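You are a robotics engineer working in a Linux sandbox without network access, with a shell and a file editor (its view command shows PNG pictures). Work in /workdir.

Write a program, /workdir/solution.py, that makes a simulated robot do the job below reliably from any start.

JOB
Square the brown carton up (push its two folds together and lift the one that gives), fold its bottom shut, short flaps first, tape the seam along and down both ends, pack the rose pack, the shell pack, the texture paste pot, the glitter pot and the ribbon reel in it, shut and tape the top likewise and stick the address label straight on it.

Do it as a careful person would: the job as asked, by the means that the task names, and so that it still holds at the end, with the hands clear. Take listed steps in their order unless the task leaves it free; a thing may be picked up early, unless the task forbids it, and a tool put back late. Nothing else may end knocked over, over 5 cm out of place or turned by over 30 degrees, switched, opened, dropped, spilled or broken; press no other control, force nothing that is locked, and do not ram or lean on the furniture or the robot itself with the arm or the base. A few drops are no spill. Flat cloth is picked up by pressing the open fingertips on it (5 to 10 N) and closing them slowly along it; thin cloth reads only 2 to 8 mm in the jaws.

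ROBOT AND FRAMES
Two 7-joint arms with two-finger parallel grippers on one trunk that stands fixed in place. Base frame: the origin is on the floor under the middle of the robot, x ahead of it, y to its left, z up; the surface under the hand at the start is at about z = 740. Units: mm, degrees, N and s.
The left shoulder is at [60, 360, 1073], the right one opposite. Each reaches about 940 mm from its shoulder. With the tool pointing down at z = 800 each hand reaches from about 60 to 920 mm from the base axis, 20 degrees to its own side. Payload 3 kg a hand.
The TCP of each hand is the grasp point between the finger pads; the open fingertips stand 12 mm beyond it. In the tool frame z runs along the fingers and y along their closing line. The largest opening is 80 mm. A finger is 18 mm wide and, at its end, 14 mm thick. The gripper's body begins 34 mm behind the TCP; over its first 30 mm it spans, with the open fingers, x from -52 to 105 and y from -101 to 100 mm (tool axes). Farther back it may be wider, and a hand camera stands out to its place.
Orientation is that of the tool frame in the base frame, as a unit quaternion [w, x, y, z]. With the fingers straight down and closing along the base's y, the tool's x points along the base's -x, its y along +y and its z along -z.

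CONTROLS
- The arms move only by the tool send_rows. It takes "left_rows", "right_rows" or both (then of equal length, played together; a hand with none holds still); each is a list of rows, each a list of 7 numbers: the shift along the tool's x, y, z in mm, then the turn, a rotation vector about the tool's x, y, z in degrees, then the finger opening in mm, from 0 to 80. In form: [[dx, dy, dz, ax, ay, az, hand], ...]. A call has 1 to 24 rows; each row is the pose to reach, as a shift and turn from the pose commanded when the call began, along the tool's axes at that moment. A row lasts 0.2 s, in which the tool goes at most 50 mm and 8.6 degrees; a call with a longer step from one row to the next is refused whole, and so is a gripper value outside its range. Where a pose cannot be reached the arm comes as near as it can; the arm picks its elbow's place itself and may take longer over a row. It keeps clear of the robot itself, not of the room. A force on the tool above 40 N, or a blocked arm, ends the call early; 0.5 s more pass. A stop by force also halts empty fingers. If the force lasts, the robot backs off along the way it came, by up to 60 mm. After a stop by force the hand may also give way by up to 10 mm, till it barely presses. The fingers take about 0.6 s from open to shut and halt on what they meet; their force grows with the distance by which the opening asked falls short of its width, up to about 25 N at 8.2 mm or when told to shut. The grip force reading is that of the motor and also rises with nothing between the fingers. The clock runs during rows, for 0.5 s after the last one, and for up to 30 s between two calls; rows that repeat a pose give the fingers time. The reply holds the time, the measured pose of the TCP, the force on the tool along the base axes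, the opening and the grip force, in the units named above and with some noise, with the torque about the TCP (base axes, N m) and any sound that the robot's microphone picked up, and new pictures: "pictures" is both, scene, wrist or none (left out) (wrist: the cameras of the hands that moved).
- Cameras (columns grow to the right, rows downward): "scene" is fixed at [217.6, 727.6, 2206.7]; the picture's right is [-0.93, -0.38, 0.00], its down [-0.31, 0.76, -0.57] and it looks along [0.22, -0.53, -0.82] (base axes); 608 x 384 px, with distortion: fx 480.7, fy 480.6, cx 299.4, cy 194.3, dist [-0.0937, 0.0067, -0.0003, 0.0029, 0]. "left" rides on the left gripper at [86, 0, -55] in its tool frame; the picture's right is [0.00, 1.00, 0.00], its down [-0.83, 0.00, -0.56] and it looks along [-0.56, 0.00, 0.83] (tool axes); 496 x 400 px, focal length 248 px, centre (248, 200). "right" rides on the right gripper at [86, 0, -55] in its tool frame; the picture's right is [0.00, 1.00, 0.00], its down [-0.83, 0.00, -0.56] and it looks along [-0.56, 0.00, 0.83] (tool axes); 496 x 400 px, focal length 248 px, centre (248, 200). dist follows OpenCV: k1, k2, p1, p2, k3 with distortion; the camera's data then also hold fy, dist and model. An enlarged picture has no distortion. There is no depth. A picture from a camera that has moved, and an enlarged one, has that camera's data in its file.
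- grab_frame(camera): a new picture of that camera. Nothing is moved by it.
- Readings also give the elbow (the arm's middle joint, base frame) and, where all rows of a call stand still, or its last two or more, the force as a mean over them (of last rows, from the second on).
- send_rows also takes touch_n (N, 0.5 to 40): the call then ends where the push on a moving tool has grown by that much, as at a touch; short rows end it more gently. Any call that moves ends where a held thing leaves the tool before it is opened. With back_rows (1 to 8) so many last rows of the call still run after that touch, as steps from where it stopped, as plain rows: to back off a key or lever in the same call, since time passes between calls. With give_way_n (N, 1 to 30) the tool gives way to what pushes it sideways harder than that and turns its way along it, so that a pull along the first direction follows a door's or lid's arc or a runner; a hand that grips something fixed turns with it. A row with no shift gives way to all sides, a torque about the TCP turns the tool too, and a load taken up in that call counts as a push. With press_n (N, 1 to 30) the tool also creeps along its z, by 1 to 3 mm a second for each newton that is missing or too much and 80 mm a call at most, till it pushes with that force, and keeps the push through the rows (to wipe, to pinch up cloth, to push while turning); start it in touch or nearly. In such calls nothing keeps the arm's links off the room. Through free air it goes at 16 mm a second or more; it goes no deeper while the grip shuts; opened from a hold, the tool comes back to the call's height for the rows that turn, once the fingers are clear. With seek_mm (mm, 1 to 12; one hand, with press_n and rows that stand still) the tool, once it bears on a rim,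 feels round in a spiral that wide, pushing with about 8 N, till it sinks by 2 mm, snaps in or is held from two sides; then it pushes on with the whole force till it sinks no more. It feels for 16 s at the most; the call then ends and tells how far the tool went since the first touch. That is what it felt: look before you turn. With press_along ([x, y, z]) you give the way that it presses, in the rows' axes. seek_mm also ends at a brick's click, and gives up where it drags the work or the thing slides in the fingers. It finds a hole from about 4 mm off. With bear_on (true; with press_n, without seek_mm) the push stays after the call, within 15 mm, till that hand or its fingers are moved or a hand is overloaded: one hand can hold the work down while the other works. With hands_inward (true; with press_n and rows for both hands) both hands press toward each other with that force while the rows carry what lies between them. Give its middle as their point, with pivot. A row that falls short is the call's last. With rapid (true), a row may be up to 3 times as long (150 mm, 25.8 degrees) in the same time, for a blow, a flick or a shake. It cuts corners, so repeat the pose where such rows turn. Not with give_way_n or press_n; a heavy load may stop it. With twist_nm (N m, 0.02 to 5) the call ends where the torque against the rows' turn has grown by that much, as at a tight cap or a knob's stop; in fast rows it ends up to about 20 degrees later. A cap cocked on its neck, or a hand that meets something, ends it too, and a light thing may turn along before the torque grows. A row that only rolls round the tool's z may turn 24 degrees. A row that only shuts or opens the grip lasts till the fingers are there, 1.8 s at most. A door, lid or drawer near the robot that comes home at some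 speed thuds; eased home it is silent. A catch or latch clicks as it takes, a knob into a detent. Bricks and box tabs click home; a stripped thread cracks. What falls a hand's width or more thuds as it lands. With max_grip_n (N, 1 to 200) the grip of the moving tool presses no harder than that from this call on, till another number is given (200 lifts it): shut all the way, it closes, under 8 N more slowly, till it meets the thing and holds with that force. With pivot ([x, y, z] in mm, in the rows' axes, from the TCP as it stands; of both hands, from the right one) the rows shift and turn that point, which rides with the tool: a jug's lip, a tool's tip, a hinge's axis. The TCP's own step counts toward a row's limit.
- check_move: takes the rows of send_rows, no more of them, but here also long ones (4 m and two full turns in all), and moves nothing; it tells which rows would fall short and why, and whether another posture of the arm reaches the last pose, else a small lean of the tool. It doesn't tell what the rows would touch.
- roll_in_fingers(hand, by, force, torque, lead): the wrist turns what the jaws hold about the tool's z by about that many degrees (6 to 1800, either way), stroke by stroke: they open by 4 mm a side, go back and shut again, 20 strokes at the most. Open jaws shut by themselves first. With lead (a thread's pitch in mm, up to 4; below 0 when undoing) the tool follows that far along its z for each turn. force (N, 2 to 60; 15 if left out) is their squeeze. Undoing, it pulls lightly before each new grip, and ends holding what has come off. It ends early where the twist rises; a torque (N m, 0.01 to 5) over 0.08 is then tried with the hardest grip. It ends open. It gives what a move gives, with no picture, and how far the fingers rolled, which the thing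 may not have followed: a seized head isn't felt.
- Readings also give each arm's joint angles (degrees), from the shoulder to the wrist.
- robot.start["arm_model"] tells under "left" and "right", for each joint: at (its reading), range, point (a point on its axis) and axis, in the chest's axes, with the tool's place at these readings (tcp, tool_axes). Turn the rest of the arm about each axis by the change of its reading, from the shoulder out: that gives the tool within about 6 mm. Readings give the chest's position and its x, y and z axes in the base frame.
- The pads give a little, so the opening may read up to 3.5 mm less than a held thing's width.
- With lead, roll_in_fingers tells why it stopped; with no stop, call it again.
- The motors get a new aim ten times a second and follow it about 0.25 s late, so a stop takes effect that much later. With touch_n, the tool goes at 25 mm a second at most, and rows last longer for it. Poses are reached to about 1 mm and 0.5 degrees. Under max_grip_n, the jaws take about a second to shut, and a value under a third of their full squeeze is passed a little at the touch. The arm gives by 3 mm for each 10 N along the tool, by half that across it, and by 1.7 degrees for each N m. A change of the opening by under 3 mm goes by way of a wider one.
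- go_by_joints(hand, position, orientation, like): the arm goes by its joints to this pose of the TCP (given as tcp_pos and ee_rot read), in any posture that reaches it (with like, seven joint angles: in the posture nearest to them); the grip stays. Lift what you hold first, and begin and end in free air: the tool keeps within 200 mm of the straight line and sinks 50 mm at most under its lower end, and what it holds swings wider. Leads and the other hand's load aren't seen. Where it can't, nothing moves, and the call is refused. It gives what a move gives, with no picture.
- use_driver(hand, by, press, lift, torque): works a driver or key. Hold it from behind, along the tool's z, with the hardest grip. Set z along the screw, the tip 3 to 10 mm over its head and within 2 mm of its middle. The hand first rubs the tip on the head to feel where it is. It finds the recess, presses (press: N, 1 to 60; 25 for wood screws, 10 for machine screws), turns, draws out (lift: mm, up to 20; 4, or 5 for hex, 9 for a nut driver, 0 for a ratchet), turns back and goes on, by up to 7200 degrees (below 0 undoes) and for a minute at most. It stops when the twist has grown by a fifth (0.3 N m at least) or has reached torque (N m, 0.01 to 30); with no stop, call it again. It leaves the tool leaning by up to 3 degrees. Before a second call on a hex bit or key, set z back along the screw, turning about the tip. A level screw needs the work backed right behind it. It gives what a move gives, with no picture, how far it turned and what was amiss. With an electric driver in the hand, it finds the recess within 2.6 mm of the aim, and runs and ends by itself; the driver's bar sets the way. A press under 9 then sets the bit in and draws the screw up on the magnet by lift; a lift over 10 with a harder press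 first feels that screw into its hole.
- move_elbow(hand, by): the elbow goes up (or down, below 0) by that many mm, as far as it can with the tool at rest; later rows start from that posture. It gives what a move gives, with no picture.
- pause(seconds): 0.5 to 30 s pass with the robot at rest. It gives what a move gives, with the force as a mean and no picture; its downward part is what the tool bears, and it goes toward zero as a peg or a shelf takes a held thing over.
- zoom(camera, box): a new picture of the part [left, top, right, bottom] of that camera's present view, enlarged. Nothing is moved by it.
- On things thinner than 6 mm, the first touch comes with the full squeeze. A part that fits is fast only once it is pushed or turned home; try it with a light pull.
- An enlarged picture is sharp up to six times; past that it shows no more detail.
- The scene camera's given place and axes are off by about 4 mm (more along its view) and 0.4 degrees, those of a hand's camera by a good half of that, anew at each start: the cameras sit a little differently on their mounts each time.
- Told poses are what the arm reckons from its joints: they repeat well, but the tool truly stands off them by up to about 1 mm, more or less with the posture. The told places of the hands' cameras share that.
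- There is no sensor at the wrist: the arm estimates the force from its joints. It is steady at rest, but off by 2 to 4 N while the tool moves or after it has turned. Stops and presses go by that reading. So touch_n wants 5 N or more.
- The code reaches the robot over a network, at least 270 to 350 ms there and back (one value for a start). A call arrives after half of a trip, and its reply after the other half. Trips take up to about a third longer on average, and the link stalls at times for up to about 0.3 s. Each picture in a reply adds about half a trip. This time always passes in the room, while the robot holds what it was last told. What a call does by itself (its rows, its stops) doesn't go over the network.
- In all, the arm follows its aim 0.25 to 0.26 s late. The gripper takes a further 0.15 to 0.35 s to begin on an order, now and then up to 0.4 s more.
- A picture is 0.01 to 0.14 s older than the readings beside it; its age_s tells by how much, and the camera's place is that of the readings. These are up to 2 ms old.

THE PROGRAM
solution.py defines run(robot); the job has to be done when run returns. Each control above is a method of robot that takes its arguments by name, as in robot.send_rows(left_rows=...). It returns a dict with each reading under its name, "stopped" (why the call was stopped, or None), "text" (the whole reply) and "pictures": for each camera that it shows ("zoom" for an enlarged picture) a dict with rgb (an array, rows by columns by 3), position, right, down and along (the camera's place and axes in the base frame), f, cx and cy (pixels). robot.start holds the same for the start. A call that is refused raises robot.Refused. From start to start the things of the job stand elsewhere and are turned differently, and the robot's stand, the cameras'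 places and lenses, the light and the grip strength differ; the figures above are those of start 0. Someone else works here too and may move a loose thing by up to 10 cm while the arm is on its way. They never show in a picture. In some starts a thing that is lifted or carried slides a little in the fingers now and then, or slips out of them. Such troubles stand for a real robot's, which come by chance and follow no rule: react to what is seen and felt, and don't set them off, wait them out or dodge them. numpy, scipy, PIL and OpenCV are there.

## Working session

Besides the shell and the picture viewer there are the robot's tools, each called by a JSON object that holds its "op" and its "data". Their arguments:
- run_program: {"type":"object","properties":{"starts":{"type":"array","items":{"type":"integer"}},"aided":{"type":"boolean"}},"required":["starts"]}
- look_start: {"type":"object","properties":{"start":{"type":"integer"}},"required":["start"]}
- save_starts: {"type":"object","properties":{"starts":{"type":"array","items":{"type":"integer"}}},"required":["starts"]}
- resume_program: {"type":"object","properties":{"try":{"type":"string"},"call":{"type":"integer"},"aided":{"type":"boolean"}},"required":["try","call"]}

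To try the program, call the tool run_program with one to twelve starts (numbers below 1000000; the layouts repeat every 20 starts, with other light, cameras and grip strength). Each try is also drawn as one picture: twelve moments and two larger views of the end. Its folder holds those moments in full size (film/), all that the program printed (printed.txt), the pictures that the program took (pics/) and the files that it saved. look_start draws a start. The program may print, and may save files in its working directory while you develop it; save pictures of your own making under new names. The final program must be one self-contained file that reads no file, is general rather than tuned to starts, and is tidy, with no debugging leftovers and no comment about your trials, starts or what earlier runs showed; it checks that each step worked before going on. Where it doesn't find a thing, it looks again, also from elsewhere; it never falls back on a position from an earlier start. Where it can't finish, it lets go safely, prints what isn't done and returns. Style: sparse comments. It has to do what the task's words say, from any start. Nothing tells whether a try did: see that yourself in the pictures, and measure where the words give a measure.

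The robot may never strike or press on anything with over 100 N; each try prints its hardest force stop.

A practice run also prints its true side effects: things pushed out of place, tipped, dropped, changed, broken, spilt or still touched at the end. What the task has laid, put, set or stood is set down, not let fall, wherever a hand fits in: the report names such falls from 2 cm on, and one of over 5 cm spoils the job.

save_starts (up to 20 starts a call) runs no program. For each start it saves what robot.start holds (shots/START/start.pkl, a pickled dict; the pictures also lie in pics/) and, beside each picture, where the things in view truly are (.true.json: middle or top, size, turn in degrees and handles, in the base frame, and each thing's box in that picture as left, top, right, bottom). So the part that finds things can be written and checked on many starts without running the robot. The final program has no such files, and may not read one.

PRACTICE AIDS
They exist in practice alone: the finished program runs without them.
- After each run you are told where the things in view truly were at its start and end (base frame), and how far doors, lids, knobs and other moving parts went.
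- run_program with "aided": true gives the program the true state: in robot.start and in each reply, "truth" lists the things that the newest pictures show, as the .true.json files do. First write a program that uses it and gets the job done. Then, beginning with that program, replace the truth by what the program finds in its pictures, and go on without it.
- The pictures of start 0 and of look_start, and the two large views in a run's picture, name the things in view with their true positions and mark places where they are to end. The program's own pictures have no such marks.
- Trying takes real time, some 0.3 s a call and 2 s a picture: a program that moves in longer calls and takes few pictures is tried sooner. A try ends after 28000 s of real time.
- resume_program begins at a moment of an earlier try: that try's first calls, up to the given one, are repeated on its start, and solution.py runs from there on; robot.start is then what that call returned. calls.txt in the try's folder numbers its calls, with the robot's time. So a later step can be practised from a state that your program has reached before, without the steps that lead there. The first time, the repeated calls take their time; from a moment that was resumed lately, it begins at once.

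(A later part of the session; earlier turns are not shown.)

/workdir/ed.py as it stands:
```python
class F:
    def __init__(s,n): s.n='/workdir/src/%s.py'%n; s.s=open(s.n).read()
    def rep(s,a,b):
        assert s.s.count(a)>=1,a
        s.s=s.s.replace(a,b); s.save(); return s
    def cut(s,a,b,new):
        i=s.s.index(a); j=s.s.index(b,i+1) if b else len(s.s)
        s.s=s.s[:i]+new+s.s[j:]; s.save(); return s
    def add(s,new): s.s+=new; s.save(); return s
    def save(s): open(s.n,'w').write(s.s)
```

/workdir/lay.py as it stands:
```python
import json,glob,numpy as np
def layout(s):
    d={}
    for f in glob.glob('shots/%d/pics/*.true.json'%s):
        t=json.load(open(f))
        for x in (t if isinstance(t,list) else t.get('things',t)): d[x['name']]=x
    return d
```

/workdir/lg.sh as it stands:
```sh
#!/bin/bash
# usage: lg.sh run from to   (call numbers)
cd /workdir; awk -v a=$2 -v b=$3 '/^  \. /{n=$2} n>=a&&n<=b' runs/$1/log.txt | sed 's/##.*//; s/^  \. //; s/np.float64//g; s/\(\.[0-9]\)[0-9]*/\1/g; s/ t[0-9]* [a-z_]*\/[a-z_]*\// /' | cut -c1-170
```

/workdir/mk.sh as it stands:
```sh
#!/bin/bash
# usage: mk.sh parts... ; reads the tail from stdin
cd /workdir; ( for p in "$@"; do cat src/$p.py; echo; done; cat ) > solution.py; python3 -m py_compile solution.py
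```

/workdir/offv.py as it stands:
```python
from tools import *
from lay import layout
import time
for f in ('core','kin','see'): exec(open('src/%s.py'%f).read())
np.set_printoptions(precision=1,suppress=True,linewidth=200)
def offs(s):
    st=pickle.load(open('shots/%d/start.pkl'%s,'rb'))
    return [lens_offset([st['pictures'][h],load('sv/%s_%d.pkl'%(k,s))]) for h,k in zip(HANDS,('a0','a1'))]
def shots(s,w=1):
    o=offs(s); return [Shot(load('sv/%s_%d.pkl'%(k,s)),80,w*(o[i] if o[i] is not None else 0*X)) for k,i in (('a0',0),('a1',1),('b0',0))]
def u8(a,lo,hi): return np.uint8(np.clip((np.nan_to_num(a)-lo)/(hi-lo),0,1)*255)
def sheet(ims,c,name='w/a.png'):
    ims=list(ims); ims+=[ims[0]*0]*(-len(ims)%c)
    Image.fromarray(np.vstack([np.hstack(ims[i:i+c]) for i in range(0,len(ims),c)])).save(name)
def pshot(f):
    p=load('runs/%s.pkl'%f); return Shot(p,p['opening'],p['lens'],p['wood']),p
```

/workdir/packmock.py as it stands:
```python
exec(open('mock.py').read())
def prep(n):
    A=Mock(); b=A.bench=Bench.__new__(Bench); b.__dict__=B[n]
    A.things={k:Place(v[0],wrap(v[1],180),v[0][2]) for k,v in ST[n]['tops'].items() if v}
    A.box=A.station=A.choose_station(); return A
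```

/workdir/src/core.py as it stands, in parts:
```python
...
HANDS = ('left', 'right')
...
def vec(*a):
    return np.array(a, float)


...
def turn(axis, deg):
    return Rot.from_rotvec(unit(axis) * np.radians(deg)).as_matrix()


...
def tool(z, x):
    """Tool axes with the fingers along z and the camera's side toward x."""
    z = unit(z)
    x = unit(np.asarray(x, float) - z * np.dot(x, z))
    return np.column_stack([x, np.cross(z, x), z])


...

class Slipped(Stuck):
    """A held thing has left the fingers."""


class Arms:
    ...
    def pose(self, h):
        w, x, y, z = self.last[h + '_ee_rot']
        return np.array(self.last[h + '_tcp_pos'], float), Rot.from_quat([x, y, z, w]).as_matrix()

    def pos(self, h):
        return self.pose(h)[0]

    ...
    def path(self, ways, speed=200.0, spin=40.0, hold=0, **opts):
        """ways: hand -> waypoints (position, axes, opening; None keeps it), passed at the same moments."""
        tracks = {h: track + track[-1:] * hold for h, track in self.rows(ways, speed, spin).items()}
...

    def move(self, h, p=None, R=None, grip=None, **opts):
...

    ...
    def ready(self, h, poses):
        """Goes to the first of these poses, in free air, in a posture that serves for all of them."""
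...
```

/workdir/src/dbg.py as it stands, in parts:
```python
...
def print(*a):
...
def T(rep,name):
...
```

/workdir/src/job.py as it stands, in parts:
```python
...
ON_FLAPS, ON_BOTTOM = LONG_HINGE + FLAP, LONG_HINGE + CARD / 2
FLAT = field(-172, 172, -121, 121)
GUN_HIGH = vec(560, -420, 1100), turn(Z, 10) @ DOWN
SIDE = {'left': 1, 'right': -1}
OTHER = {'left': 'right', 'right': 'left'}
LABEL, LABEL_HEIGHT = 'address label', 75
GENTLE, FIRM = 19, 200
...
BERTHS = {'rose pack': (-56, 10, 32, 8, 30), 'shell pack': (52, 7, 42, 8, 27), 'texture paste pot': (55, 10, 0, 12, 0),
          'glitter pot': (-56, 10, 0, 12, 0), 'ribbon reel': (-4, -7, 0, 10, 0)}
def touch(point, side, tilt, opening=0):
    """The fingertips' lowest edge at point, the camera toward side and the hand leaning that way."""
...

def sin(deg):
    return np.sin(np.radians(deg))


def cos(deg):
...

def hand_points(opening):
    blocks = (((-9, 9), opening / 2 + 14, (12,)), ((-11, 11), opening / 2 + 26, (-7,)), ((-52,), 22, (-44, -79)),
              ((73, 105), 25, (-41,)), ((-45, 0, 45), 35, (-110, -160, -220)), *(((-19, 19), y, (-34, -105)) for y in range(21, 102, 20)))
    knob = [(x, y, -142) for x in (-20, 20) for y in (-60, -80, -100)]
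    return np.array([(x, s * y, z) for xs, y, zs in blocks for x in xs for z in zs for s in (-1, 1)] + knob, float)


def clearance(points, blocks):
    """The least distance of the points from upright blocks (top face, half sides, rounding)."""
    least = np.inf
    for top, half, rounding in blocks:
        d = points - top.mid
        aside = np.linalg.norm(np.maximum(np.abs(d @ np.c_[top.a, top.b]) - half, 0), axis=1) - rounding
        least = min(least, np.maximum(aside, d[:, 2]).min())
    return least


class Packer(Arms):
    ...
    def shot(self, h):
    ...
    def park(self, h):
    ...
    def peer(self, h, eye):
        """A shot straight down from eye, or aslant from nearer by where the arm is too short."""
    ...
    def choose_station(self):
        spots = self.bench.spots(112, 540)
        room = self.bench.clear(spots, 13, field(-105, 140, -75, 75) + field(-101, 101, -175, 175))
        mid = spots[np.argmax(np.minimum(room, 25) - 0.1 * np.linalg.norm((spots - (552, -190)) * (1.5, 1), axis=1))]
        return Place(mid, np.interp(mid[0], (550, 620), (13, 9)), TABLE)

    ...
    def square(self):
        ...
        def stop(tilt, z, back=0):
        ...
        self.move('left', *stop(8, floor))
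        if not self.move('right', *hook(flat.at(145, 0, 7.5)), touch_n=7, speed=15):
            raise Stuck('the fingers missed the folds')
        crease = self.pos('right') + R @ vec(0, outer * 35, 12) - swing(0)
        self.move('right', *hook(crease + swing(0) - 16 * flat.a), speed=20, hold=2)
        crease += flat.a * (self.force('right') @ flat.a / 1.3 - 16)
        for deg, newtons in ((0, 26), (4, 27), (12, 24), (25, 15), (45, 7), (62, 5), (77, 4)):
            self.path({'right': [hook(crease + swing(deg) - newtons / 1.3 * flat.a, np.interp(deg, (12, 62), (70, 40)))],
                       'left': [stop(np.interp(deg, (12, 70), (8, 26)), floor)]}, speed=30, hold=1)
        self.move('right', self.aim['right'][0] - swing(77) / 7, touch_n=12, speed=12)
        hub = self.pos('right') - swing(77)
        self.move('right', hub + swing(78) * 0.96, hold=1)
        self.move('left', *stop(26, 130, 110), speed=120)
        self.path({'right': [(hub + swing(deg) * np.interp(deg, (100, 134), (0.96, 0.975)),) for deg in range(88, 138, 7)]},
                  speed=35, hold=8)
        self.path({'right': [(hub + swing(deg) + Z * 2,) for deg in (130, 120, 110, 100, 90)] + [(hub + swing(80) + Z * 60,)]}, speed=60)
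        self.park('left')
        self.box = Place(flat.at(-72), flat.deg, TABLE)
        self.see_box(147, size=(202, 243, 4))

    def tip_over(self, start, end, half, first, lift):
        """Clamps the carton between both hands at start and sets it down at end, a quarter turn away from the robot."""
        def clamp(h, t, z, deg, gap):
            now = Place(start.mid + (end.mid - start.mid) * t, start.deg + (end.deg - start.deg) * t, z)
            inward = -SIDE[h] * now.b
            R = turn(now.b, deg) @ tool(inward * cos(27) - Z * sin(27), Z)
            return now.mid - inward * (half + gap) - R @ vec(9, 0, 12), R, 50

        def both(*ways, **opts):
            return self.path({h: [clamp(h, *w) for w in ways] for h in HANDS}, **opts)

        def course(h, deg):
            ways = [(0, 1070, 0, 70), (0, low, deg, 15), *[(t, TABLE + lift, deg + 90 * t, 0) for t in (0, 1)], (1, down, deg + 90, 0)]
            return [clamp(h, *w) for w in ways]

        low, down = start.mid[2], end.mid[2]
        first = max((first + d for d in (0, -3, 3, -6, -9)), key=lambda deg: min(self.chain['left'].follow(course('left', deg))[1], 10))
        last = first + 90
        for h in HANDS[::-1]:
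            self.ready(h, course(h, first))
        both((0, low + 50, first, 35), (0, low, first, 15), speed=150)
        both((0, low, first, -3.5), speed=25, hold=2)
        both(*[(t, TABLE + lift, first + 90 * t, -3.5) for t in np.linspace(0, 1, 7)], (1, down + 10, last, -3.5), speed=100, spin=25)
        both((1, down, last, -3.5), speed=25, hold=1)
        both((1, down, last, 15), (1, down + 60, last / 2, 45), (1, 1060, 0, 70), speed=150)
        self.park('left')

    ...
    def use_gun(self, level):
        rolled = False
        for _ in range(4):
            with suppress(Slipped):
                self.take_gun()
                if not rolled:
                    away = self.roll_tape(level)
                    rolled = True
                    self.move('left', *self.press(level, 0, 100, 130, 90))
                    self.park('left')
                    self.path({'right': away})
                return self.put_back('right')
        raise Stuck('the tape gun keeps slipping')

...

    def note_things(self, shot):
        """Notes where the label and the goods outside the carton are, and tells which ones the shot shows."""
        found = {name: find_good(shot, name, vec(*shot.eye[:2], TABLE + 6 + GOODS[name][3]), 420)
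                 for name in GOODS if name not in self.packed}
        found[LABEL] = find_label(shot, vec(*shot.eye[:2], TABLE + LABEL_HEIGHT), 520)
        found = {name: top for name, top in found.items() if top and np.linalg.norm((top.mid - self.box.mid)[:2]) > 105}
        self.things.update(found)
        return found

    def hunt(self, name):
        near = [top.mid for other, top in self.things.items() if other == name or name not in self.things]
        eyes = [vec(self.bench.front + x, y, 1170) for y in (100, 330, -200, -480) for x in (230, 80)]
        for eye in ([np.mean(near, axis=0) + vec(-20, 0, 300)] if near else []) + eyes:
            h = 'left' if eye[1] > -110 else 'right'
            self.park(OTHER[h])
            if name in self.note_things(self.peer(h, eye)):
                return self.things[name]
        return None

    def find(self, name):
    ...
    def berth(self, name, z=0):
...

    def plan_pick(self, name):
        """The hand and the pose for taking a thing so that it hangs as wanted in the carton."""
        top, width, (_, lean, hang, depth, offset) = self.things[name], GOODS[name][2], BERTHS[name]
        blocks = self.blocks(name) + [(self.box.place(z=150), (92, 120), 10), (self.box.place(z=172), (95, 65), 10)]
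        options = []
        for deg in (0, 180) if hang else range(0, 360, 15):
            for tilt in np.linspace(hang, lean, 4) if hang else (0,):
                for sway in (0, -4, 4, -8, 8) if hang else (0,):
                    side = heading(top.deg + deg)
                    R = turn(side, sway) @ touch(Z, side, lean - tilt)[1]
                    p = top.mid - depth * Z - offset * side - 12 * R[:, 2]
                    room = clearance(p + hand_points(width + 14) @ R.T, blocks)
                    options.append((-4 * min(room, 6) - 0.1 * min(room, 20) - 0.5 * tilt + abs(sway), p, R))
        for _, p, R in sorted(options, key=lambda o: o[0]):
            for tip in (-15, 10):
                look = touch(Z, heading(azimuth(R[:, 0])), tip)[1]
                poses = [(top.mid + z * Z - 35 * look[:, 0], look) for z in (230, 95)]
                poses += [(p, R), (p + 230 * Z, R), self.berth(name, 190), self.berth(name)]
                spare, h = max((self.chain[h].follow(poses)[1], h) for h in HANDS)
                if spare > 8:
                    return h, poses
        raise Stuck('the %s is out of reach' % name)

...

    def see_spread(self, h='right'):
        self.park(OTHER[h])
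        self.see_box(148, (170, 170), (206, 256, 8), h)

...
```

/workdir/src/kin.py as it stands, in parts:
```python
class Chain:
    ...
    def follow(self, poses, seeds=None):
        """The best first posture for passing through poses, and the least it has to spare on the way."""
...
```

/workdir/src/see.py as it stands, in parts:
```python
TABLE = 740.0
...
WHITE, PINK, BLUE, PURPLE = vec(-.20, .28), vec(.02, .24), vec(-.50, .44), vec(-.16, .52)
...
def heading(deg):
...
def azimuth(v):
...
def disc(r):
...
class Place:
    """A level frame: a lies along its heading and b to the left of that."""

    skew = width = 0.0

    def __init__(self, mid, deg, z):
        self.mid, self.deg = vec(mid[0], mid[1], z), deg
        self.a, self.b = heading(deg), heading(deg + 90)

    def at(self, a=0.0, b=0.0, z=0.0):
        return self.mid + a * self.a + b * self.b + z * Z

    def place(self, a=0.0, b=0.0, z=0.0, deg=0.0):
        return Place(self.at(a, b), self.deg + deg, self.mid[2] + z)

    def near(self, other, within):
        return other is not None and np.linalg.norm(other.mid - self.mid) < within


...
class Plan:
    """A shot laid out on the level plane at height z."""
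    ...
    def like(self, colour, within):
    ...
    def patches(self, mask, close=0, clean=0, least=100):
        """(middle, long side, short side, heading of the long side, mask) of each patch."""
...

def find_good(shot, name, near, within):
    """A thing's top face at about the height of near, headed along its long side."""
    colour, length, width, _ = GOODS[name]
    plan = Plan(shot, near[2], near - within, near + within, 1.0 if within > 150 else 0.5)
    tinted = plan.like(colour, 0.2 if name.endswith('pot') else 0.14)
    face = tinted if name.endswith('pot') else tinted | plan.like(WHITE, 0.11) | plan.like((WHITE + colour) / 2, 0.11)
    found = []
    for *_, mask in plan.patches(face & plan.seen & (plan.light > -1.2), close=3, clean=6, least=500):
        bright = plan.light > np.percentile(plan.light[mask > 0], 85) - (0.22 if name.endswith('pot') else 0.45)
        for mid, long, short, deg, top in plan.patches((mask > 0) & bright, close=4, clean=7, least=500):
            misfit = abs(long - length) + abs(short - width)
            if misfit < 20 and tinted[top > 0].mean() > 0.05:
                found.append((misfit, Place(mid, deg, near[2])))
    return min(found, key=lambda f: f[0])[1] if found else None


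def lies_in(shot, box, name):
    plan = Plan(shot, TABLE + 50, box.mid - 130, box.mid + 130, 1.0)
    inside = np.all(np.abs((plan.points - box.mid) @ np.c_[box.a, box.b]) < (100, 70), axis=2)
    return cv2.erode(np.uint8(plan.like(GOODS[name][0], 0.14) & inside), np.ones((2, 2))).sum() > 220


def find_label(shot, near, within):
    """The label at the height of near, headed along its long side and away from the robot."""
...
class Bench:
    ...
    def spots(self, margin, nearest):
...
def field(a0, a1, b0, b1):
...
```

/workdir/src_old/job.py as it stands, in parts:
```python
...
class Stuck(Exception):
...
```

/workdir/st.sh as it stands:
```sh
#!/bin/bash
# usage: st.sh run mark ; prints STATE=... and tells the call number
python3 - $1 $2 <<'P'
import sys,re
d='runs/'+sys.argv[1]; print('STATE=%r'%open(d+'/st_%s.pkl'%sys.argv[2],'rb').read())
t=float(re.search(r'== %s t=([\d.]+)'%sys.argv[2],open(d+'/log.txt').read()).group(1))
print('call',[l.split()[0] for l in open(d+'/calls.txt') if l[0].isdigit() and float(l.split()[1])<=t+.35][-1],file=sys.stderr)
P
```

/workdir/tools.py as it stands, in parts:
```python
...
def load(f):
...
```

```bash
cd /workdir && python3 - <<'E'
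from ed import F
J=F('job')
J.rep("""'left': [stop(np.interp(deg, (12, 70), (8, 26)), floor)]}""","""'left': [stop(np.interp(deg, (45, 72), (8, 26)), floor + 2 * (deg > 45))]}""")
J.rep("""        self.move('left', *stop(26, 130, 110), speed=120)
""","""        self.path({'left': [stop(26, 80, 5), stop(26, 140, 110)]}, speed=120)
""")
J.rep('''def sin(deg):''','''def clamp(h, axle, deg, half):
    """The open fingertips against a side of the carton, half its width from axle, and turned by deg about it."""
    inward = -SIDE[h] * axle.b
    R = turn(axle.b, deg) @ tool(inward * cos(27) - Z * sin(27), Z)
    return axle.mid - inward * half - R @ vec(9, 0, 12), R, 50


def sin(deg):''')
J.cut('def hand_points(opening):','def clearance','''def hand_points(p, R, opening):
    """Points on the outside of a hand in that pose."""
    blocks = (((-9, 9), opening / 2 + 14, (12,)), ((-11, 11), opening / 2 + 26, (-7,)), ((-52,), 22, (-44, -79)),
              ((73, 105), 25, (-41,)), ((-45, 0, 45), 35, (-110, -160, -220)), *(((-19, 19), y, (-34, -105)) for y in range(21, 102, 20)))
    wrist_knob = [(x, y, -142) for x in (-20, 20) for y in (-60, -80, -100)]
    return p + np.array([(x, s * y, z) for xs, y, zs in blocks for x in xs for z in zs for s in (-1, 1)] + wrist_knob) @ R.T


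''')
J.rep("""        mid = spots[np.argmax(np.minimum(room, 25) - 0.1""","""        hand = np.vstack([hand_points(*clamp('left', Place((x, 0), deg, TABLE + z), tip, 88))
                          for x, deg, z, tip in ((0, 0, 118, 50), (-24, 0, 103, -58), (0, 12, 76, 32))])
        blocks = self.blocks()
        room = np.minimum(room, [2.5 * clearance(hand + vec(*spot, 0), blocks) for spot in spots])
        mid = spots[np.argmax(np.minimum(room, 25) - 0.1""")
J.cut("        def clamp(h, t, z, deg, gap):","        last = first + 90","""        def pose(h, t, z, deg, gap):
            return clamp(h, Place(start.mid + (end.mid - start.mid) * t, start.deg + (end.deg - start.deg) * t, z), deg, half + gap)

        def both(*ways, **opts):
            return self.path({h: [pose(h, *w) for w in ways] for h in HANDS}, **opts)

        def course(h, deg):
            ways = [(0, 1070, 0, 70), (0, low, deg, 15), *[(t, TABLE + lift, deg + 90 * t, 0) for t in (0, 1)], (1, down, deg + 90, 15)]
            return [pose(h, *w) for w in ways]

        def ease(deg):
            room = min(clearance(hand_points(*w), self.blocks() + [TABLE_TOP]) for w in course('left', deg))
            return min(self.chain['left'].follow(course('left', deg))[1], 10) + 0.3 * min(room, 10)

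        low, down = start.mid[2], end.mid[2]
        first = max((first + d for d in (0, -3, 3, -6, 6, -10, -15)), key=ease)
""")
J.rep("FLAT = field(-172, 172, -121, 121)\n","FLAT = field(-172, 172, -121, 121)\nTABLE_TOP = Place((0, 0), 0, TABLE), (2000, 2000), 0\n")
J.cut("    def note_things(self, shot):","    def hunt","""    def note_things(self, shot, wanted=None):
        \"\"\"Notes where the label and the goods outside the carton are, and tells which ones the shot shows.\"\"\"
        found = {name: find_good(shot, name, vec(*shot.eye[:2], TABLE + 6 + GOODS[name][3]), 420, self.box)
                 for name in GOODS if name not in self.packed}
        if wanted in found:
            found[wanted] = found[wanted] or find_fallen(shot, wanted, self.box)
        found[LABEL] = find_label(shot, vec(*shot.eye[:2], TABLE + LABEL_HEIGHT), 520)
        found = {name: top for name, top in found.items() if top and in_sight(shot, top.mid, self.box)}
        self.things.update(found)
        return found

""")
J.rep("self.note_things(self.peer(h, eye)):","self.note_things(self.peer(h, eye), name):")
J.cut("    def plan_pick(self, name):","    def see_spread","""    def grips(self, name):
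        \"\"\"The ways to grip a thing: the side, lean and sway of the hand, the depth, offset and width, and a cost.\"\"\"
        (_, length, width, height), (_, lean, hang, depth, offset) = GOODS[name], BERTHS[name]
        if self.things[name].fallen:
            return [(deg, tilt, 0, 14 if hang else width / 2 + 4, 0, across, tilt / 10) for tilt in (10, 30, 50)
                    for deg, across in ((0, height), (180, height), (90, length), (270, length)) if across < 60]
        if hang:
            return [(deg, lean - tilt, sway, depth, offset, width, abs(sway) - tilt / 2)
                    for deg in (0, 180) for tilt in np.linspace(hang, lean, 4) for sway in (0, -4, 4, -8, 8)]
        return [(deg, tilt, 0, depth, 0, width, (tilt - lean) / 2) for deg in range(0, 360, 15) for tilt in (lean, 40)]

    def plan_pick(self, name):
        \"\"\"The hand, the poses and the width for taking a thing so that it hangs as wanted in the carton.\"\"\"
        top, options = self.things[name], []
        blocks = self.blocks(name) + [(self.box.place(z=150), (92, 120), 10), (self.box.place(z=172), (95, 65), 10), TABLE_TOP]
        for deg, tilt, sway, depth, offset, width, cost in self.grips(name):
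            side = heading(top.deg + deg)
            R = turn(side, sway) @ touch(Z, side, tilt)[1]
            p = top.mid - depth * Z - offset * side - 12 * R[:, 2]
            room = clearance(hand_points(p, R, width + 14), blocks)
            options.append((cost - 4 * min(room, 6) - 0.1 * min(room, 20), p, R, width))
        for _, p, R, width in sorted(options, key=lambda o: o[0]):
            for tip in (-15, 10):
                look = touch(Z, heading(azimuth(R[:, 0])), tip)[1]
                poses = [(top.mid + z * Z - 35 * look[:, 0], look) for z in (230, 95)]
                if clearance(hand_points(*poses[1], 80), blocks) < 5:
                    poses[1] = poses[1][0] + 65 * Z, look
                poses += [(p, R), (p + 230 * Z, R), self.berth(name, 190), self.berth(name)]
                spare, h = max((self.chain[h].follow(poses)[1], h) for h in HANDS)
                if spare > 8:
                    return h, poses, width
        raise Stuck('the %s is out of reach' % name)

    def feel(self, h, name, R):
        \"\"\"Looks at a thing from close by, touches its top, and tells how far that is from where it was thought to be.\"\"\"
        top = self.things[name]
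        now = find_good(self.shot(h), name, top.mid, 120, self.box)
        if not top.near(now, 14):
            raise Missed
        on_top = now.mid - R @ vec(-9 * np.sign(R[2, 0]), 0, 12)
        self.path({h: [(on_top + 50 * Z, R, 0), (on_top + 6 * Z,)]}, speed=100, hold=1)
        if not self.move(h, on_top - 12 * Z, touch_n=6, speed=10):
            raise Missed
        lower = min(self.pos(h)[2] - on_top[2], 0)
        self.move(h, on_top + 15 * Z, speed=100)
        return now.mid - top.mid + lower * Z

    def take(self, name):
        \"\"\"Takes a thing up and tells with which hand.\"\"\"
        top = self.find(name)
        if top.fallen:
            top = self.find(name)
        h, poses, width = self.plan_pick(name)
        p, R = poses[2]
        self.park(OTHER[h])
        self.grip[h] = 80
        self.ready(h, poses)
        if top.fallen:
            before, opening = p - 70 * R[:, 2], width + 22
        else:
            self.move(h, *poses[1])
            p = p + self.feel(h, name, R)
            before, opening = p + 26 * Z, width + 14
        self.move(h, before, R, opening, speed=100, hold=3)
        if not self.move(h, p, touch_n=10):
            self.move(h, grip=0, hold=2, max_grip_n=GENTLE)
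            if abs(self.width(h) + 1.5 - width) < 5 or top.fallen and self.width(h) > 20:
                self.taken_at[h] = p, R
                self.path({h: [(before,), (vec(*before[:2], p[2] + 230),)]}, speed=150)
                return h
            self.move(h, grip=opening, hold=2)
        self.move(h, before)
        raise Missed

    def stow(self, h, name):
        self.move(h, *self.berth(name, 190), speed=150)
        self.move(h, *self.berth(name, 45), speed=100)
        self.move(h, *self.berth(name, -8), touch_n=13)
        width = self.width(h)
        del self.taken_at[h]
        self.move(h, grip=width + 9, hold=3)
        self.move(h, *self.berth(name, 190), max_grip_n=FIRM)
        return width > 20

""")
J.rep("""            with suppress(Slipped):
                h = self.take(name)
                if not h:
                    continue
                stowed = self.stow(h, name)
""","""            try:
                with suppress(Slipped):
                    h = self.take(name)
                    stowed = self.stow(h, name)
            except Missed:
                continue
""")
F('core').rep('''class Slipped(Stuck):''','''class Missed(Stuck):
    """A thing was not where it had been seen."""


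class Slipped(Stuck):''')
S=F('see')
S.rep("    skew = width = 0.0\n","    skew, width, fallen = 0.0, 0.0, False\n")
S.cut("def find_good(","def lies_in",'''def in_sight(shot, point, box):
    """Whether the line of sight to a point passes the carton and its spread flaps."""
    line = point + (shot.eye - point) * np.linspace(0, 0.7, 40)[:, None]
    a, b, z = np.abs((line - box.mid) @ np.c_[box.a, box.b, Z]).T
    return not np.any((a < 105) & (z < 170) & (b < np.interp(z, (100, 148, 152), (75, 128, 75))))


def find_good(shot, name, near, within, box):
    """A thing's top face at about the height of near, headed along its long side."""
    colour, length, width, _ = GOODS[name]
    plan = Plan(shot, near[2], near - within, near + within, 1.0 if within > 150 else 0.5)
    pot = name.endswith('pot')
    tinted = plan.like(colour, 0.2 if pot else 0.14)
    face = tinted if pot else tinted | plan.like(WHITE, 0.11) | plan.like((WHITE + colour) / 2, 0.11)
    found = []
    for _, extent, _, _, mask in plan.patches(face & plan.seen & (plan.light > -1.2), close=3, clean=6, least=500):
        if pot and extent > 2.5 * length:
            continue
        bright = plan.light > np.percentile(plan.light[mask > 0], 85) - (0.22 if pot else 0.45)
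        for mid, long, short, deg, top in plan.patches((mask > 0) & bright, close=4, clean=7, least=500):
            misfit = abs(long - length) + abs(short - width)
            beyond = np.mean(np.linalg.norm(plan.points[top > 0] - mid, axis=1) > plan.step * np.sqrt(top.sum() / np.pi))
            if misfit < 20 and tinted[top > 0].mean() > 0.05 and (length > width or beyond < ROUND) and in_sight(shot, mid, box):
                found.append((misfit, Place(mid, deg, near[2]))); found[-1][1].info = beyond, misfit
    return min(found, key=lambda f: f[0])[1] if found else None


def find_fallen(shot, name, box):
    """The top of a thing that lies on its side, headed along the longer side of its outline."""
    colour, length, width, height = GOODS[name]
    plan = Plan(shot, TABLE + 3 + width / 2, shot.eye - 260, shot.eye + 260, 1.0)
    wood = plan.like((0, 0), 0.16) & plan.seen
    tinted = cv2.medianBlur(np.uint8((plan.like(colour, 0.15) | plan.like(1.4 * colour, 0.2)) & ~wood), 3)
    for mid, long, short, deg, mask in plan.patches(tinted, close=10, clean=5, least=500):
        around = cv2.dilate(mask, disc(15)) > mask
        if abs(long - length) + abs(short - height) < 26 and wood[around].mean() > 0.4 and in_sight(shot, mid, box):
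            top = Place(mid, deg, TABLE + 3 + width)
            top.fallen = True; top.info = long, short, wood[around].mean()
            return top
    return None


''')
E
python3 - <<'E'
import glob
exec(open('offv.py').read()); exec(open('src/job.py').read()); ROUND=1
st={}
for f in glob.glob('runs/06[2678]*/p*.pkl')+glob.glob('runs/069*/p*.pkl'):
    p=load(f)
    if not('hunt' in p['by'] or p['by'][-1]=='take'): continue
    sh,p=pshot(f[5:-4]); box=Place(p['near']['mid'],p['near']['deg'],TABLE); T={x['name']:x for x in p['truth']}
    for name in GOODS:
        t=T.get(name); lying=bool(t) and 30<t['tilt']<150
        g=find_good(sh,name,vec(*sh.eye[:2],TABLE+6+GOODS[name][3]),420 if 'hunt' in p['by'] else 140,box)
        if g:
            e=np.linalg.norm(g.mid[:2]-t['centre'][:2]) if t else 99
            if e>15 or lying: print('G',f[5:],name,g.mid,'lying' if lying else 'FALSE','%.3f %.0f'%g.info)
            elif 'pack' not in name: st.setdefault(name,[]).append(g.info[0])
        if not g or lying:
            k=find_fallen(sh,name,box)
            if k: print('F',f[5:],name,k.mid[:2],'err',t and k.mid[:2]-t['centre'][:2],'%.0f'%k.deg,t and (t['yaw'],t['tilt']),np.array(k.info))
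            elif lying: print('miss',f[5:],name,(t['centre']-sh.eye))
for k,v in st.items(): print(k,len(v),np.sort(v)[[len(v)//2,-4,-3,-2,-1]]*1000)
E
```

```text
G 062_start110/p23.pkl glitter pot [ 530.5 -133.7  784. ] FALSE 0.202 20
G 068_start205/p34.pkl glitter pot [615.3 548.5 784. ] FALSE 0.150 5
F 066_start200/p31.pkl ribbon reel [751.5   9.1] err [111.5  37.1] 165 (-101.0, 0) [54.4 24.3  0.4]
F 066_start200/p28.pkl ribbon reel [635.8   5.4] err [-4.2 33.4] 10 (-101.0, 0) [40.3 23.6  0.5]
F 066_start200/p25.pkl rose pack [620.4 226. ] err [105.4 505. ] 180 (-170.0, 0) [81.  16.   0.8]
F 066_start200/p24.pkl texture paste pot [664.8 133.8] err [-5.2  4.8] 96 (-101.0, 0) [54.3 37.4  0.4]
F 068_start203/p36.pkl rose pack [765.8  22.6] err [244.8 345.6] 76 (-167.0, 0) [97.3 28.9  0.4]
F 068_start203/p34.pkl rose pack [765.7  23. ] err [244.7 346. ] 76 (-167.0, 0) [94.9 28.3  0.4]
F 068_start207/p31.pkl rose pack [363.8 144.2] err [-146.2  354.2] 75 (-169.0, 0) [60.4 24.2  0.5]
F 068_start207/p27.pkl rose pack [673.8 162.2] err [163.8 372.2] 11 (-169.0, 0) [86.1 28.   0.5]
G 062_start106/p31.pkl rose pack [ 456.9 -182.1  776. ] FALSE 0.099 15
G 062_start106/p35.pkl glitter pot [ 562.1 -147.8  784. ] FALSE 0.178 14
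F 062_start106/p36.pkl rose pack [499.6 -70.6] err None 135 None [71.4 43.1  0.5]
G 062_start106/p29.pkl rose pack [484.   -1.8 776. ] FALSE 0.328 16
miss 068_start204/p39.pkl glitter pot [ 125.8   53.  -408.1]
F 068_start204/p40.pkl glitter pot [747.1 153. ] err [-2.9 -1. ] 20 (-74.0, 88) [51.4 42.1  0.6]
miss 068_start204/p37.pkl glitter pot [ 337.2  315.6 -190. ]
miss 068_start204/p43.pkl glitter pot [  32.8 -528.7 -182.6]
miss 068_start204/p35.pkl glitter pot [ 222.   202.9 -182.5]
miss 068_start204/p36.pkl glitter pot [ 256.1  230.7 -320.7]
miss 068_start204/p33.pkl glitter pot [ 114.1  -72.9 -320.6]
G 068_start204/p42.pkl glitter pot [687.9 669.  784. ] lying 0.195 17
miss 068_start204/p42.pkl glitter pot [ 221.7 -177.2 -407.3]
G 068_start204/p44.pkl glitter pot [789.  676.9 784. ] lying 0.193 20
miss 068_start204/p44.pkl glitter pot [ 134.5 -516.4 -321.9]
miss 068_start204/p41.pkl glitter pot [ 125.1 -178.  -407.3]
F 068_start204/p27.pkl rose pack [827.5 222.4] err [313.5 428.4] 5 (-168.0, 0) [82.4 20.6  0.5]
G 068_start204/p34.pkl glitter pot [511.5 -78.2 784. ] lying 0.132 11
miss 068_start204/p34.pkl glitter pot [ 125.9   52.5 -408.5]
miss 068_start204/p38.pkl glitter pot [ 330.7  336.5 -326.4]
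miss 069_start205/p04.pkl texture paste pot [-137.1 -182.8 -311.7]
G 069_start205/p04.pkl ribbon reel [654.1 339.3 772. ] lying 0.122 9
F 069_start205/p04.pkl ribbon reel [657.9 338.1] err [2.9 3.1] 79 (90.0, 90) [64.5 33.9  0.6]Traceback (most recent call last):
  File "<stdin>", line 6, in <module>
IndexError: list index out of range
```

```bash
cd /workdir && python3 - <<'E'
exec(open('offv.py').read()); exec(open('src/job.py').read())
C=[('068_start204/p33',750,154,762),('068_start204/p39',750,154,762),('068_start204/p40',750,154,762),('069_start205/p06',381,-74,769),('069_start205/p07',381,-74,769),('069_start205/p09',655,335,769),('069_start205/p10',667,218,770),('069_start205/p07',465,30,778),
('066_start200/p31',751,9,769),('066_start200/p25',620,226,768),('068_start203/p36',766,23,768),('068_start207/p31',364,144,768),('062_start106/p36',500,-71,768),('068_start204/p34',511,-78,784),('062_start106/p29',484,-2,776),('068_start205/p34',615,548,784)]
ims=[]
for f,x,y,z in C:
    sh,p=pshot(f); c=vec(x,y); pl=Plan(sh,z,c-9,c+9,1.); print((np.median(pl.tone.reshape(-1,3),axis=0)*100).round(),end=' ')
    pl=Plan(sh,z,c-55,c+55,1.); a=np.dstack([u8(pl.red,-.6,.6),u8(0*pl.red,-1,1),u8(pl.blue,-.6,.6)])
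    sh.tone=np.float32(p['rgb']); ims.append(np.vstack([np.uint8(Plan(sh,z,c-55,c+55,1.).tone),a]))
sheet(ims,8)
E
```

```text
[  4. -17.  23.] [  5. -17.  22.] [ 15. -16.  20.] [ 37. -48.  21.] [ 37. -50.  20.] [ -6. -15.  67.] [29. -7. 28.] [ 58. -16. -14.] [-145.  -25.   36.] [  3. -14.  21.] [-154.  -15.   24.] [-192.  -12.   26.] [-43. -15.  22.] [-82.   8. -17.] [-161.  -14.   26.] [ 34. -13. -15.] 
```

View /workdir/w/a.png

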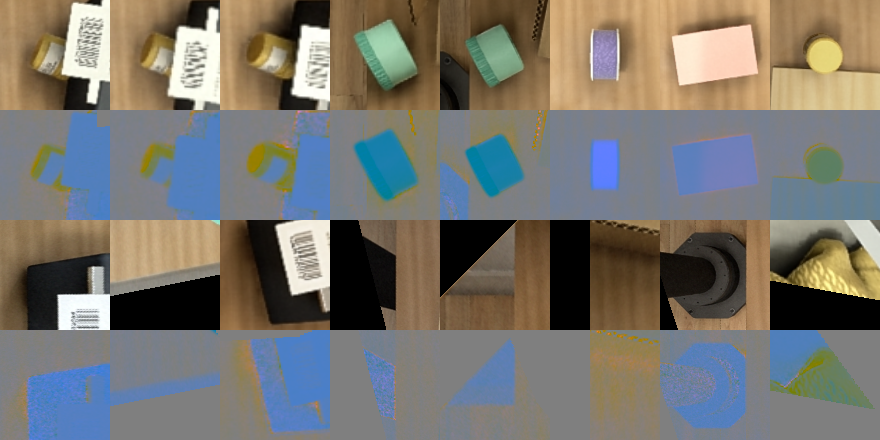

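```bash
cd /workdir && python3 - <<'E'
from ed import F
S=F('see')
S.rep("vec(-.05, -.33)","vec(-.11, -.30)").rep("vec(-.64, .18)","vec(-.61, .19)")
S.rep('''    def patches(self, mask''','''    def on_wood(self, mask, part):
        """Whether a patch is wholly in sight, with wood round that part of it."""
        near, around = (cv2.dilate(mask, disc(r / self.step)) > mask for r in (4, 20))
        return self.seen[near].all() and (self.like((-.03, 0), 0.16) & self.seen)[around].mean() > part

    def patches(self, mask''')
S.cut("def find_good(","def lies_in",'''def find_good(shot, name, near, within, box):
    """A thing's top face at about the height of near, headed along its long side."""
    colour, length, width, _ = GOODS[name]
    plan = Plan(shot, near[2], near - within, near + within, 1.0 if within > 150 else 0.5)
    pot = name.endswith('pot')
    tinted = plan.like(colour, 0.2 if pot else 0.14)
    face = tinted if pot else tinted | plan.like(WHITE, 0.11) | plan.like((WHITE + colour) / 2, 0.11)
    found = []
    for *_, mask in plan.patches(face & plan.seen & (plan.light > -1.2), close=3, clean=6, least=500):
        bright = plan.light > np.percentile(plan.light[mask > 0], 85) - (0.22 if pot else 0.45)
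        for mid, long, short, deg, top in plan.patches((mask > 0) & bright, close=4, clean=7, least=500):
            misfit = abs(long - length) + abs(short - width)
            if misfit < 20 and tinted[top > 0].mean() > 0.05 and plan.on_wood(top, 0.3) and in_sight(shot, mid, box):
                unround = np.mean(np.linalg.norm(plan.points[top > 0] - mid, axis=1) > plan.step * np.sqrt(top.sum() / np.pi))
                if length > width or unround < ROUND:
                    found.append((misfit, Place(mid, deg, near[2]))); found[-1][1].info = unround, misfit, np.median(plan.light[top>0])
    return min(found, key=lambda f: f[0])[1] if found else None


def find_fallen(shot, name, box):
    """The top of a thing that lies on its side, headed along the longer side of its outline."""
    colour, length, width, height = GOODS[name]
    plan = Plan(shot, TABLE + 3 + width / 2, shot.eye - 260, shot.eye + 260, 1.0)
    white = plan.like(WHITE, 0.14) & (plan.light > -0.8)
    tinted = plan.like(colour, 0.2) & (plan.light > -1.1) & ~white & ~plan.like((0, 0), 0.16)
    if name.endswith('pot'):
        for *_, sheet in plan.patches(white, close=2, clean=20):
            white &= cv2.dilate(sheet, disc(4)) == 0
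    body = cv2.medianBlur(np.uint8(tinted | white if name.endswith('pot') else tinted), 3)
    for mid, long, short, deg, mask in plan.patches(body, close=4, clean=8, least=500):
        if (abs(long - length) + abs(short - height) < 24 and tinted[mask > 0].mean() > 0.2
                and plan.on_wood(mask, 0.5) and in_sight(shot, mid, box)):
            top = Place(mid, deg, TABLE + 3 + width)
            top.fallen = True; top.info = long, short, tinted[mask > 0].mean()*100
            return top
    return None


''')
E
cat > w/ev.py <<'E'
import glob
exec(open('offv.py').read()); exec(open('src/job.py').read()); ROUND=1
st={}
for f in sorted(glob.glob('runs/06[2678]*/p*.pkl')+glob.glob('runs/069*/p*.pkl')):
    p=load(f); by=p['by'] or ['hunt']
    if not('hunt' in by or by[-1]=='take'): continue
    sh,p=pshot(f[5:-4]); box=Place(p['near']['mid'],p['near']['deg'],TABLE); T={x['name']:x for x in p['truth']}; f=f[5:8]+f[14:-4]
    for name in GOODS:
        t=T.get(name); lying=bool(t) and 30<t['tilt']<150; near=t and np.linalg.norm((t['centre']-sh.eye)[:2])<170 and np.linalg.norm((t['centre']-box.mid)[:2])>110
        g=find_good(sh,name,vec(*sh.eye[:2],TABLE+6+GOODS[name][3]),420 if 'hunt' in by else 140,box)
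        if g:
            e=np.linalg.norm(g.mid[:2]-t['centre'][:2]) if t else 99
            if e>15 or lying: print('G',f,name[:5],'lying' if e<15 else 'FALSE','%.3f %.0f %.1f'%g.info)
            elif 'pack' not in name: st.setdefault(name,[]).append(g.info[0])
        elif near and not lying and ('hunt' in by or p['step'] in name): print('missG',f,name[:5],(t['centre']-sh.eye).round())
        if not g or lying:
            k=find_fallen(sh,name,box)
            if k: print('F',f,name[:5],'err',t and (k.mid[:2]-t['centre'][:2]).round(),'%.0f'%k.deg,t and (t['yaw'],t['tilt']),np.array(k.info).round())
            elif lying and near: print('miss',f,name[:5],(t['centre']-sh.eye).round())
for k,v in st.items(): print(k,len(v),np.sort(v)[[len(v)//2,-12,-8,-4,-3,-2,-1]]*1000)
E
python3 - < w/ev.py
```

```text
G 062106/p29 rose  FALSE 0.328 16 -0.8
G 062106/p31 rose  FALSE 0.099 15 0.4
F 066200/p28 ribbo err [-4. 34.] 9 (-101.0, 0) [35. 19. 93.]
F 066201/p22 glitt err [-22.  12.] 96 (86.0, 0) [35. 22. 99.]
F 068204/p33 glitt err [-6. -0.] 110 (-74.0, 88) [37. 25. 40.]
F 068204/p34 glitt err [-9. -4.] 108 (-74.0, 88) [38. 26. 48.]
F 068204/p39 glitt err [-8. -4.] 108 (-74.0, 88) [37. 23. 48.]
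F 068204/p41 glitt err [-2.  5.] 28 (-74.0, 88) [42. 35. 44.]
G 068204/p44 glitt FALSE 0.205 19 0.4
F 068204/p44 glitt err [-19. 675.] 65 (-74.0, 88) [32. 21. 71.]
missG 068207/p21 glitt [ 113.  -55. -309.]
F 069205/p02 textu err [-3.  2.] 61 (60.0, 88) [51. 43. 58.]
G 069205/p04 ribbo lying 0.122 9 0.1
F 069205/p04 ribbo err [6. 2.] 87 (90.0, 90) [62. 29. 94.]
G 069205/p06 textu lying 0.097 19 0.3
F 069205/p06 textu err [ 1. -0.] 63 (-117.0, 88) [ 59.  41. 100.]
F 069205/p06 ribbo err [ 5. -0.] 88 (90.0, 90) [ 51.  25. 100.]
F 069205/p07 textu err [-1. -0.] 63 (-117.0, 88) [51. 42. 99.]
G 069205/p07 glitt FALSE 0.114 8 -0.7
F 069205/p09 ribbo err [-1. -1.] 90 (90.0, 90) [ 47.  25. 100.]
F 069205/p10 ribbo err [-2. -1.] 90 (90.0, 90) [ 54.  25. 100.]
missG 069205/p11 shell [  -4.   25. -290.]
G 069205/p11 ribbo lying 0.074 10 -0.2
F 069205/p11 ribbo err [15.  2.] 117 (90.0, 90) [48. 31. 92.]
texture paste pot 41 [ 6.   7.4  7.5  9.6 10.2 11.  13.9]
glitter pot 60 [ 14.4  44.2  64.5 123.  129.7 137.8 178.9]
ribbon reel 72 [ 9.3 27.9 31.  44.3 45.8 46.7 47.7]
```

```bash
cd /workdir && python3 - <<'E'
from ed import F
S=F('see')
S.rep("; found[-1][1].info = unround, misfit, np.median(plan.light[top>0])","").rep("; top.info = long, short, tinted[mask > 0].mean()*100","").rep("if length > width or unround < ROUND:","if length > width or within < 150 or unround < 0.06:").rep("abs(short - height) < 24","abs(short - height) < 20")
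E
(./st.sh 068_start204 paste; echo "def run(robot):
    A=Spy(robot); A.restore(STATE); A.grip['left']=0; steps(A,'glitter','reel')") | ./mk.sh core kin see job dbg spy
```

```text
call 222
```

{"op": "resume_program", "data": {"try": "068_start204", "call": 237, "aided": true}}

```text
start 204: the program ran to its end; ended at 766 s after 92 calls; force stops 1, the hardest at 40 N; side effects: none; picture: runs/072_start204/film.png
truly, at the start (base frame, mm): brown carton middle [600.0, -112.0, 742.0], turned -103.0 degrees; rose pack middle [568.0, 290.0, 761.0], turned -93.0 degrees; brown carton inside top [556.0, -101.0, 813.0], turned -103.0 degrees; shell pack middle [561.0, 170.0, 759.0], turned -93.0 degrees; texture paste pot middle [659.0, 305.0, 766.0], turned -93.0 degrees; glitter pot middle [654.0, 225.0, 765.0], turned -93.0 degrees; ribbon reel middle [650.0, 145.0, 759.0], turned -93.0 degrees; address label middle [785.0, 159.0, 815.0], turned -81.0 degrees; brown carton back wall middle [567.0, -248.0, 751.0], turned to 178.0 degrees (shut 90.0, open 0.0); brown carton back top flap middle [651.0, -268.0, 751.0], turned to 0.0 degrees (shut 90.0, open 0.0); brown carton back bottom flap middle [483.0, -228.0, 751.0], turned to 0.0 degrees (shut 90.0, open 0.0); brown carton front top flap middle [684.0, -132.0, 742.0], turned to 0.0 degrees (shut 90.0, open 0.0); brown carton left wall middle [607.0, -82.0, 748.0], turned to 2.0 degrees (shut 90.0, open 0.0); brown carton left top flap middle [687.0, -101.0, 748.0], turned to 0.0 degrees (shut 90.0, open 0.0); brown carton front bottom flap middle [516.0, -92.0, 742.0], turned to 0.0 degrees (shut 90.0, open 0.0); brown carton left bottom flap middle [527.0, -63.0, 748.0], turned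 to 0.0 degrees (shut 90.0, open 0.0)
truly, at the end (base frame, mm): brown carton middle [576.0, -262.0, 792.0], turned -169.0 degrees; rose pack middle [514.0, -206.0, 762.0], turned -168.0 degrees; brown carton inside top [562.0, -192.0, 748.0], turned -169.0 degrees; shell pack middle [609.0, -189.0, 760.0], turned 8.0 degrees; texture paste pot middle [614.0, -184.0, 793.0], turned 9.0 degrees; glitter pot middle [750.0, 154.0, 758.0], turned -74.0 degrees; ribbon reel middle [650.0, 145.0, 759.0], turned -93.0 degrees; address label middle [785.0, 159.0, 815.0], turned -81.0 degrees; label feeder middle [823.0, 165.0, 777.0], turned -81.0 degrees; order board middle [609.0, 228.0, 743.0], turned -93.0 degrees; brown carton back top flap middle [537.0, -96.0, 866.0], turned to -49.6 degrees (shut 90.0, open 0.0); brown carton left top flap middle [659.0, -172.0, 875.0], turned to 0.0 degrees (shut 90.0, open 0.0); brown carton left wall middle [659.0, -172.0, 792.0], turned to 87.6 degrees (shut 90.0, open 0.0); brown carton back wall middle [542.0, -122.0, 792.0], turned to 92.4 degrees (shut 90.0, open 0.0); brown carton left bottom flap middle [624.0, -180.0, 745.0], turned to 89.7 degrees (shut 90.0, open 0.0); brown carton back bottom flap middle [549.0, -157.0, 742.0], turned to 90.0 degrees (shut 90.0, open 0.0)
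truly, parts that move: brown carton back wall turns from 90 (shut) to 0 (open) degrees: 178 at the start, 45 to 178 on the way, 92.4 at the end; brown carton back top flap turns from 90 (shut) to 0 (open) degrees: 0 at the start, -97.3 to 2.5 on the way, -49.6 at the end; brown carton back bottom flap turns from 90 (shut) to 0 (open) degrees: 0 at the start, -1.5 to 90.3 on the way, 90 at the end; brown carton front top flap turns from 90 (shut) to 0 (open) degrees: 0 at the start, -98.7 to 2.2 on the way, -50.4 at the end; brown carton left wall turns from 90 (shut) to 0 (open) degrees: 2 at the start, 2 to 135 on the way, 87.6 at the end; brown carton left top flap turns from 90 (shut) to 0 (open) degrees: 0 at the start, 0 to 0 on the way, 0 at the end; brown carton front bottom flap turns from 90 (shut) to 0 (open) degrees: 0 at the start, -1.1 to 90.3 on the way, 90.1 at the end; brown carton left bottom flap turns from 90 (shut) to 0 (open) degrees: 0 at the start, 0 to 113.7 on the way, 89.7 at the end
```

```bash
cd /workdir && ./lg.sh 072_start204 0 100 | grep -v "ready:\|rise:\|^  p" | cut -c1-110 | head -30
```

```text
12 t619 pack/take:1175 | l [739 164 840] F[1 0 1] w59.9 
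13 t621 pack/take:1176 | l [740 161 829] F[0 1 1] w59.9 
14 t622 pack/take:1183 | l [739 165 838] F[0 0 -1] w59.9 
27 t647 pack/take:1175 | l [739 163 839] F[0 2 1] w59.9 
28 t649 pack/take:1176 | l [740 160 829] F[1 0 2] w59.9 
29 t650 pack/take:1183 | l [738 165 838] F[1 -2 -1] w59.9 
42 t676 pack/take:1175 | l [739 164 839] F[0 0 -1] w59.9 
43 t678 pack/take:1176 | l [741 163 829] F[-2 0 0] w59.9 
44 t679 pack/take:1183 | l [738 163 838] F[-1 1 1] w59.9 
57 t705 pack/take:1175 | l [741 163 839] F[1 -3 -1] w59.9 
58 t707 pack/take:1176 | l [742 162 829] F[0 2 0] w59.9 
59 t708 pack/take:1183 | l [739 164 838] F[-2 1 0] w59.9 
72 t733 pack/take:1175 | l [741 164 839] F[-1 2 0] w59.9 
73 t734 pack/take:1176 | l [742 163 829] F[0 0 2] w59.9 
74 t736 pack/take:1183 | l [740 164 838] F[1 -2 2] w59.9 
87 t761 pack/take:1175 | l [736 162 839] F[0 -1 -1] w59.9 
88 t762 pack/take:1176 | l [738 160 829] F[0 0 2] w59.9 
89 t764 pack/take:1183 | l [736 162 839] F[-1 1 2] w59.9 
FAILED glitter Stuck('the glitter pot could not be packed') pack:1214
      true [559. -192. 792.] az -169 up -1.0 th 88 kb=90 lb=90 kt=-50 
      true [559. -192. 792.] az -169 up -1.0 th 88 kb=90 lb=90 kt=-50 ft=-50 
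      true [559. -192. 792.] az -169 up -1.0 th 88 kb=90 lb=90 kt=-50 
```

```bash
cd /workdir && python3 - <<'E'
from ed import F
J=F('job')
J.rep("""        aside = np.linalg.norm(np.maximum(np.abs(d @ np.c_[top.a, top.b]) - half, 0), axis=1) - rounding
""","""        out = np.abs(d @ np.c_[top.a, top.b]) - half
        aside = np.linalg.norm(np.maximum(out, 0), axis=1) + np.minimum(out.max(axis=1), 0) - rounding
""").rep("across, tilt / 10) for tilt in (10, 30, 50)","across, -tilt / 10) for tilt in (10, -20, -32, -45)").rep("(tilt - lean) / 2) for deg in range(0, 360, 15) for tilt in (lean, 40)]","(lean - tilt) / 2) for deg in range(0, 360, 15) for tilt in (lean, -25)]")
E
python3 - <<'E'
exec(open('packmock.py').read())
for n in range(20):
    A=prep(n); s='%d %s'%(n,A.box.mid[:2].astype(int))
    for name in GOODS:
        if name not in A.things: s+=' --'; continue
        try:
            h,poses,w=A.plan_pick(name); R=poses[2][1]; c=clearance(hand_points(*poses[2],w+14),A.blocks(name))
            s+=' %s%.0f'%(h[0],np.degrees(np.arcsin(-R[2,0])))+('(c%.0f)'%c if c<4 else '')
        except Stuck: s+=' OUT'
        del A.things[name]
    print(s,end=' | ')
A=prep(4)
for k in list(GOODS)[:3]: del A.things[k]
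t=A.things['glitter pot']=Place((745,153),108,781); t.fallen=True
h,poses,w=A.plan_pick('glitter pot'); print(h,poses[2][0],poses[2][1][:,2]*100,clearance(hand_points(*poses[2],w+14),A.blocks('glitter pot')))
E
(./st.sh 068_start204 paste; echo "def run(robot):
    A=Spy(robot); A.restore(STATE); A.grip['left']=0; steps(A,'glitter','fold2')") | ./mk.sh core kin see job dbg spy
```

```text
0 [ 559 -280] r-22 r-35 r10 r10 r-7 | 1 [ 550 -192] r-22 l-35 r10 r10 r-7 | 2 [ 550 -208] r-22 l-35 l10 r10 r-7 | 3 [ 571 -304] r-22 r-35 r10 r10 r-7 | 4 [ 559 -192] l-22 l-35 l10 l10 l-7 | 5 [ 550 -192] r-22 l-35 l10 r10 r-7 | 6 [ 611 -288] r-15 r-0 r10 r10 r-7 | 7 [ 550 -192] l-22 l-35 l10 l10 r-7 | 8 [ 550 -248] r-22 r-12 r10 r10 r-7 | 9 [ 550 -192] l-22 l-35 l10 l10 l-7 | 10 [ 550 -272] r-22 r-35 r10 r10 r-7 | 11 [ 561 -192] l-22 l-35 l10 l10 r-7 | 12 [ 561 -192] r-22 l-35 l10 l10 r-7 | 13 [ 559 -192] r-7 l-35 l10 l10 l-7 | 14 [ 550 -200] r-22 l-35 l10 l10 l-7 | 15 [ 540 -320] r-22 r-35 r10 r10 r-7 | 16 [ 550 -192] r-22 l-35 r10 l10 l-7 | 17 [ 550 -216] r-22 r-35 l10 l10 r-7 | 18 [ 611 -272] r-22 r-0 r10 r10 r-7 | 19 [ 550 -192] l-22 l-35 r10 r10 r-7 | left [739. 151. 768.] [ 50.  16. -85.] 0.6984265091504493call 222
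```

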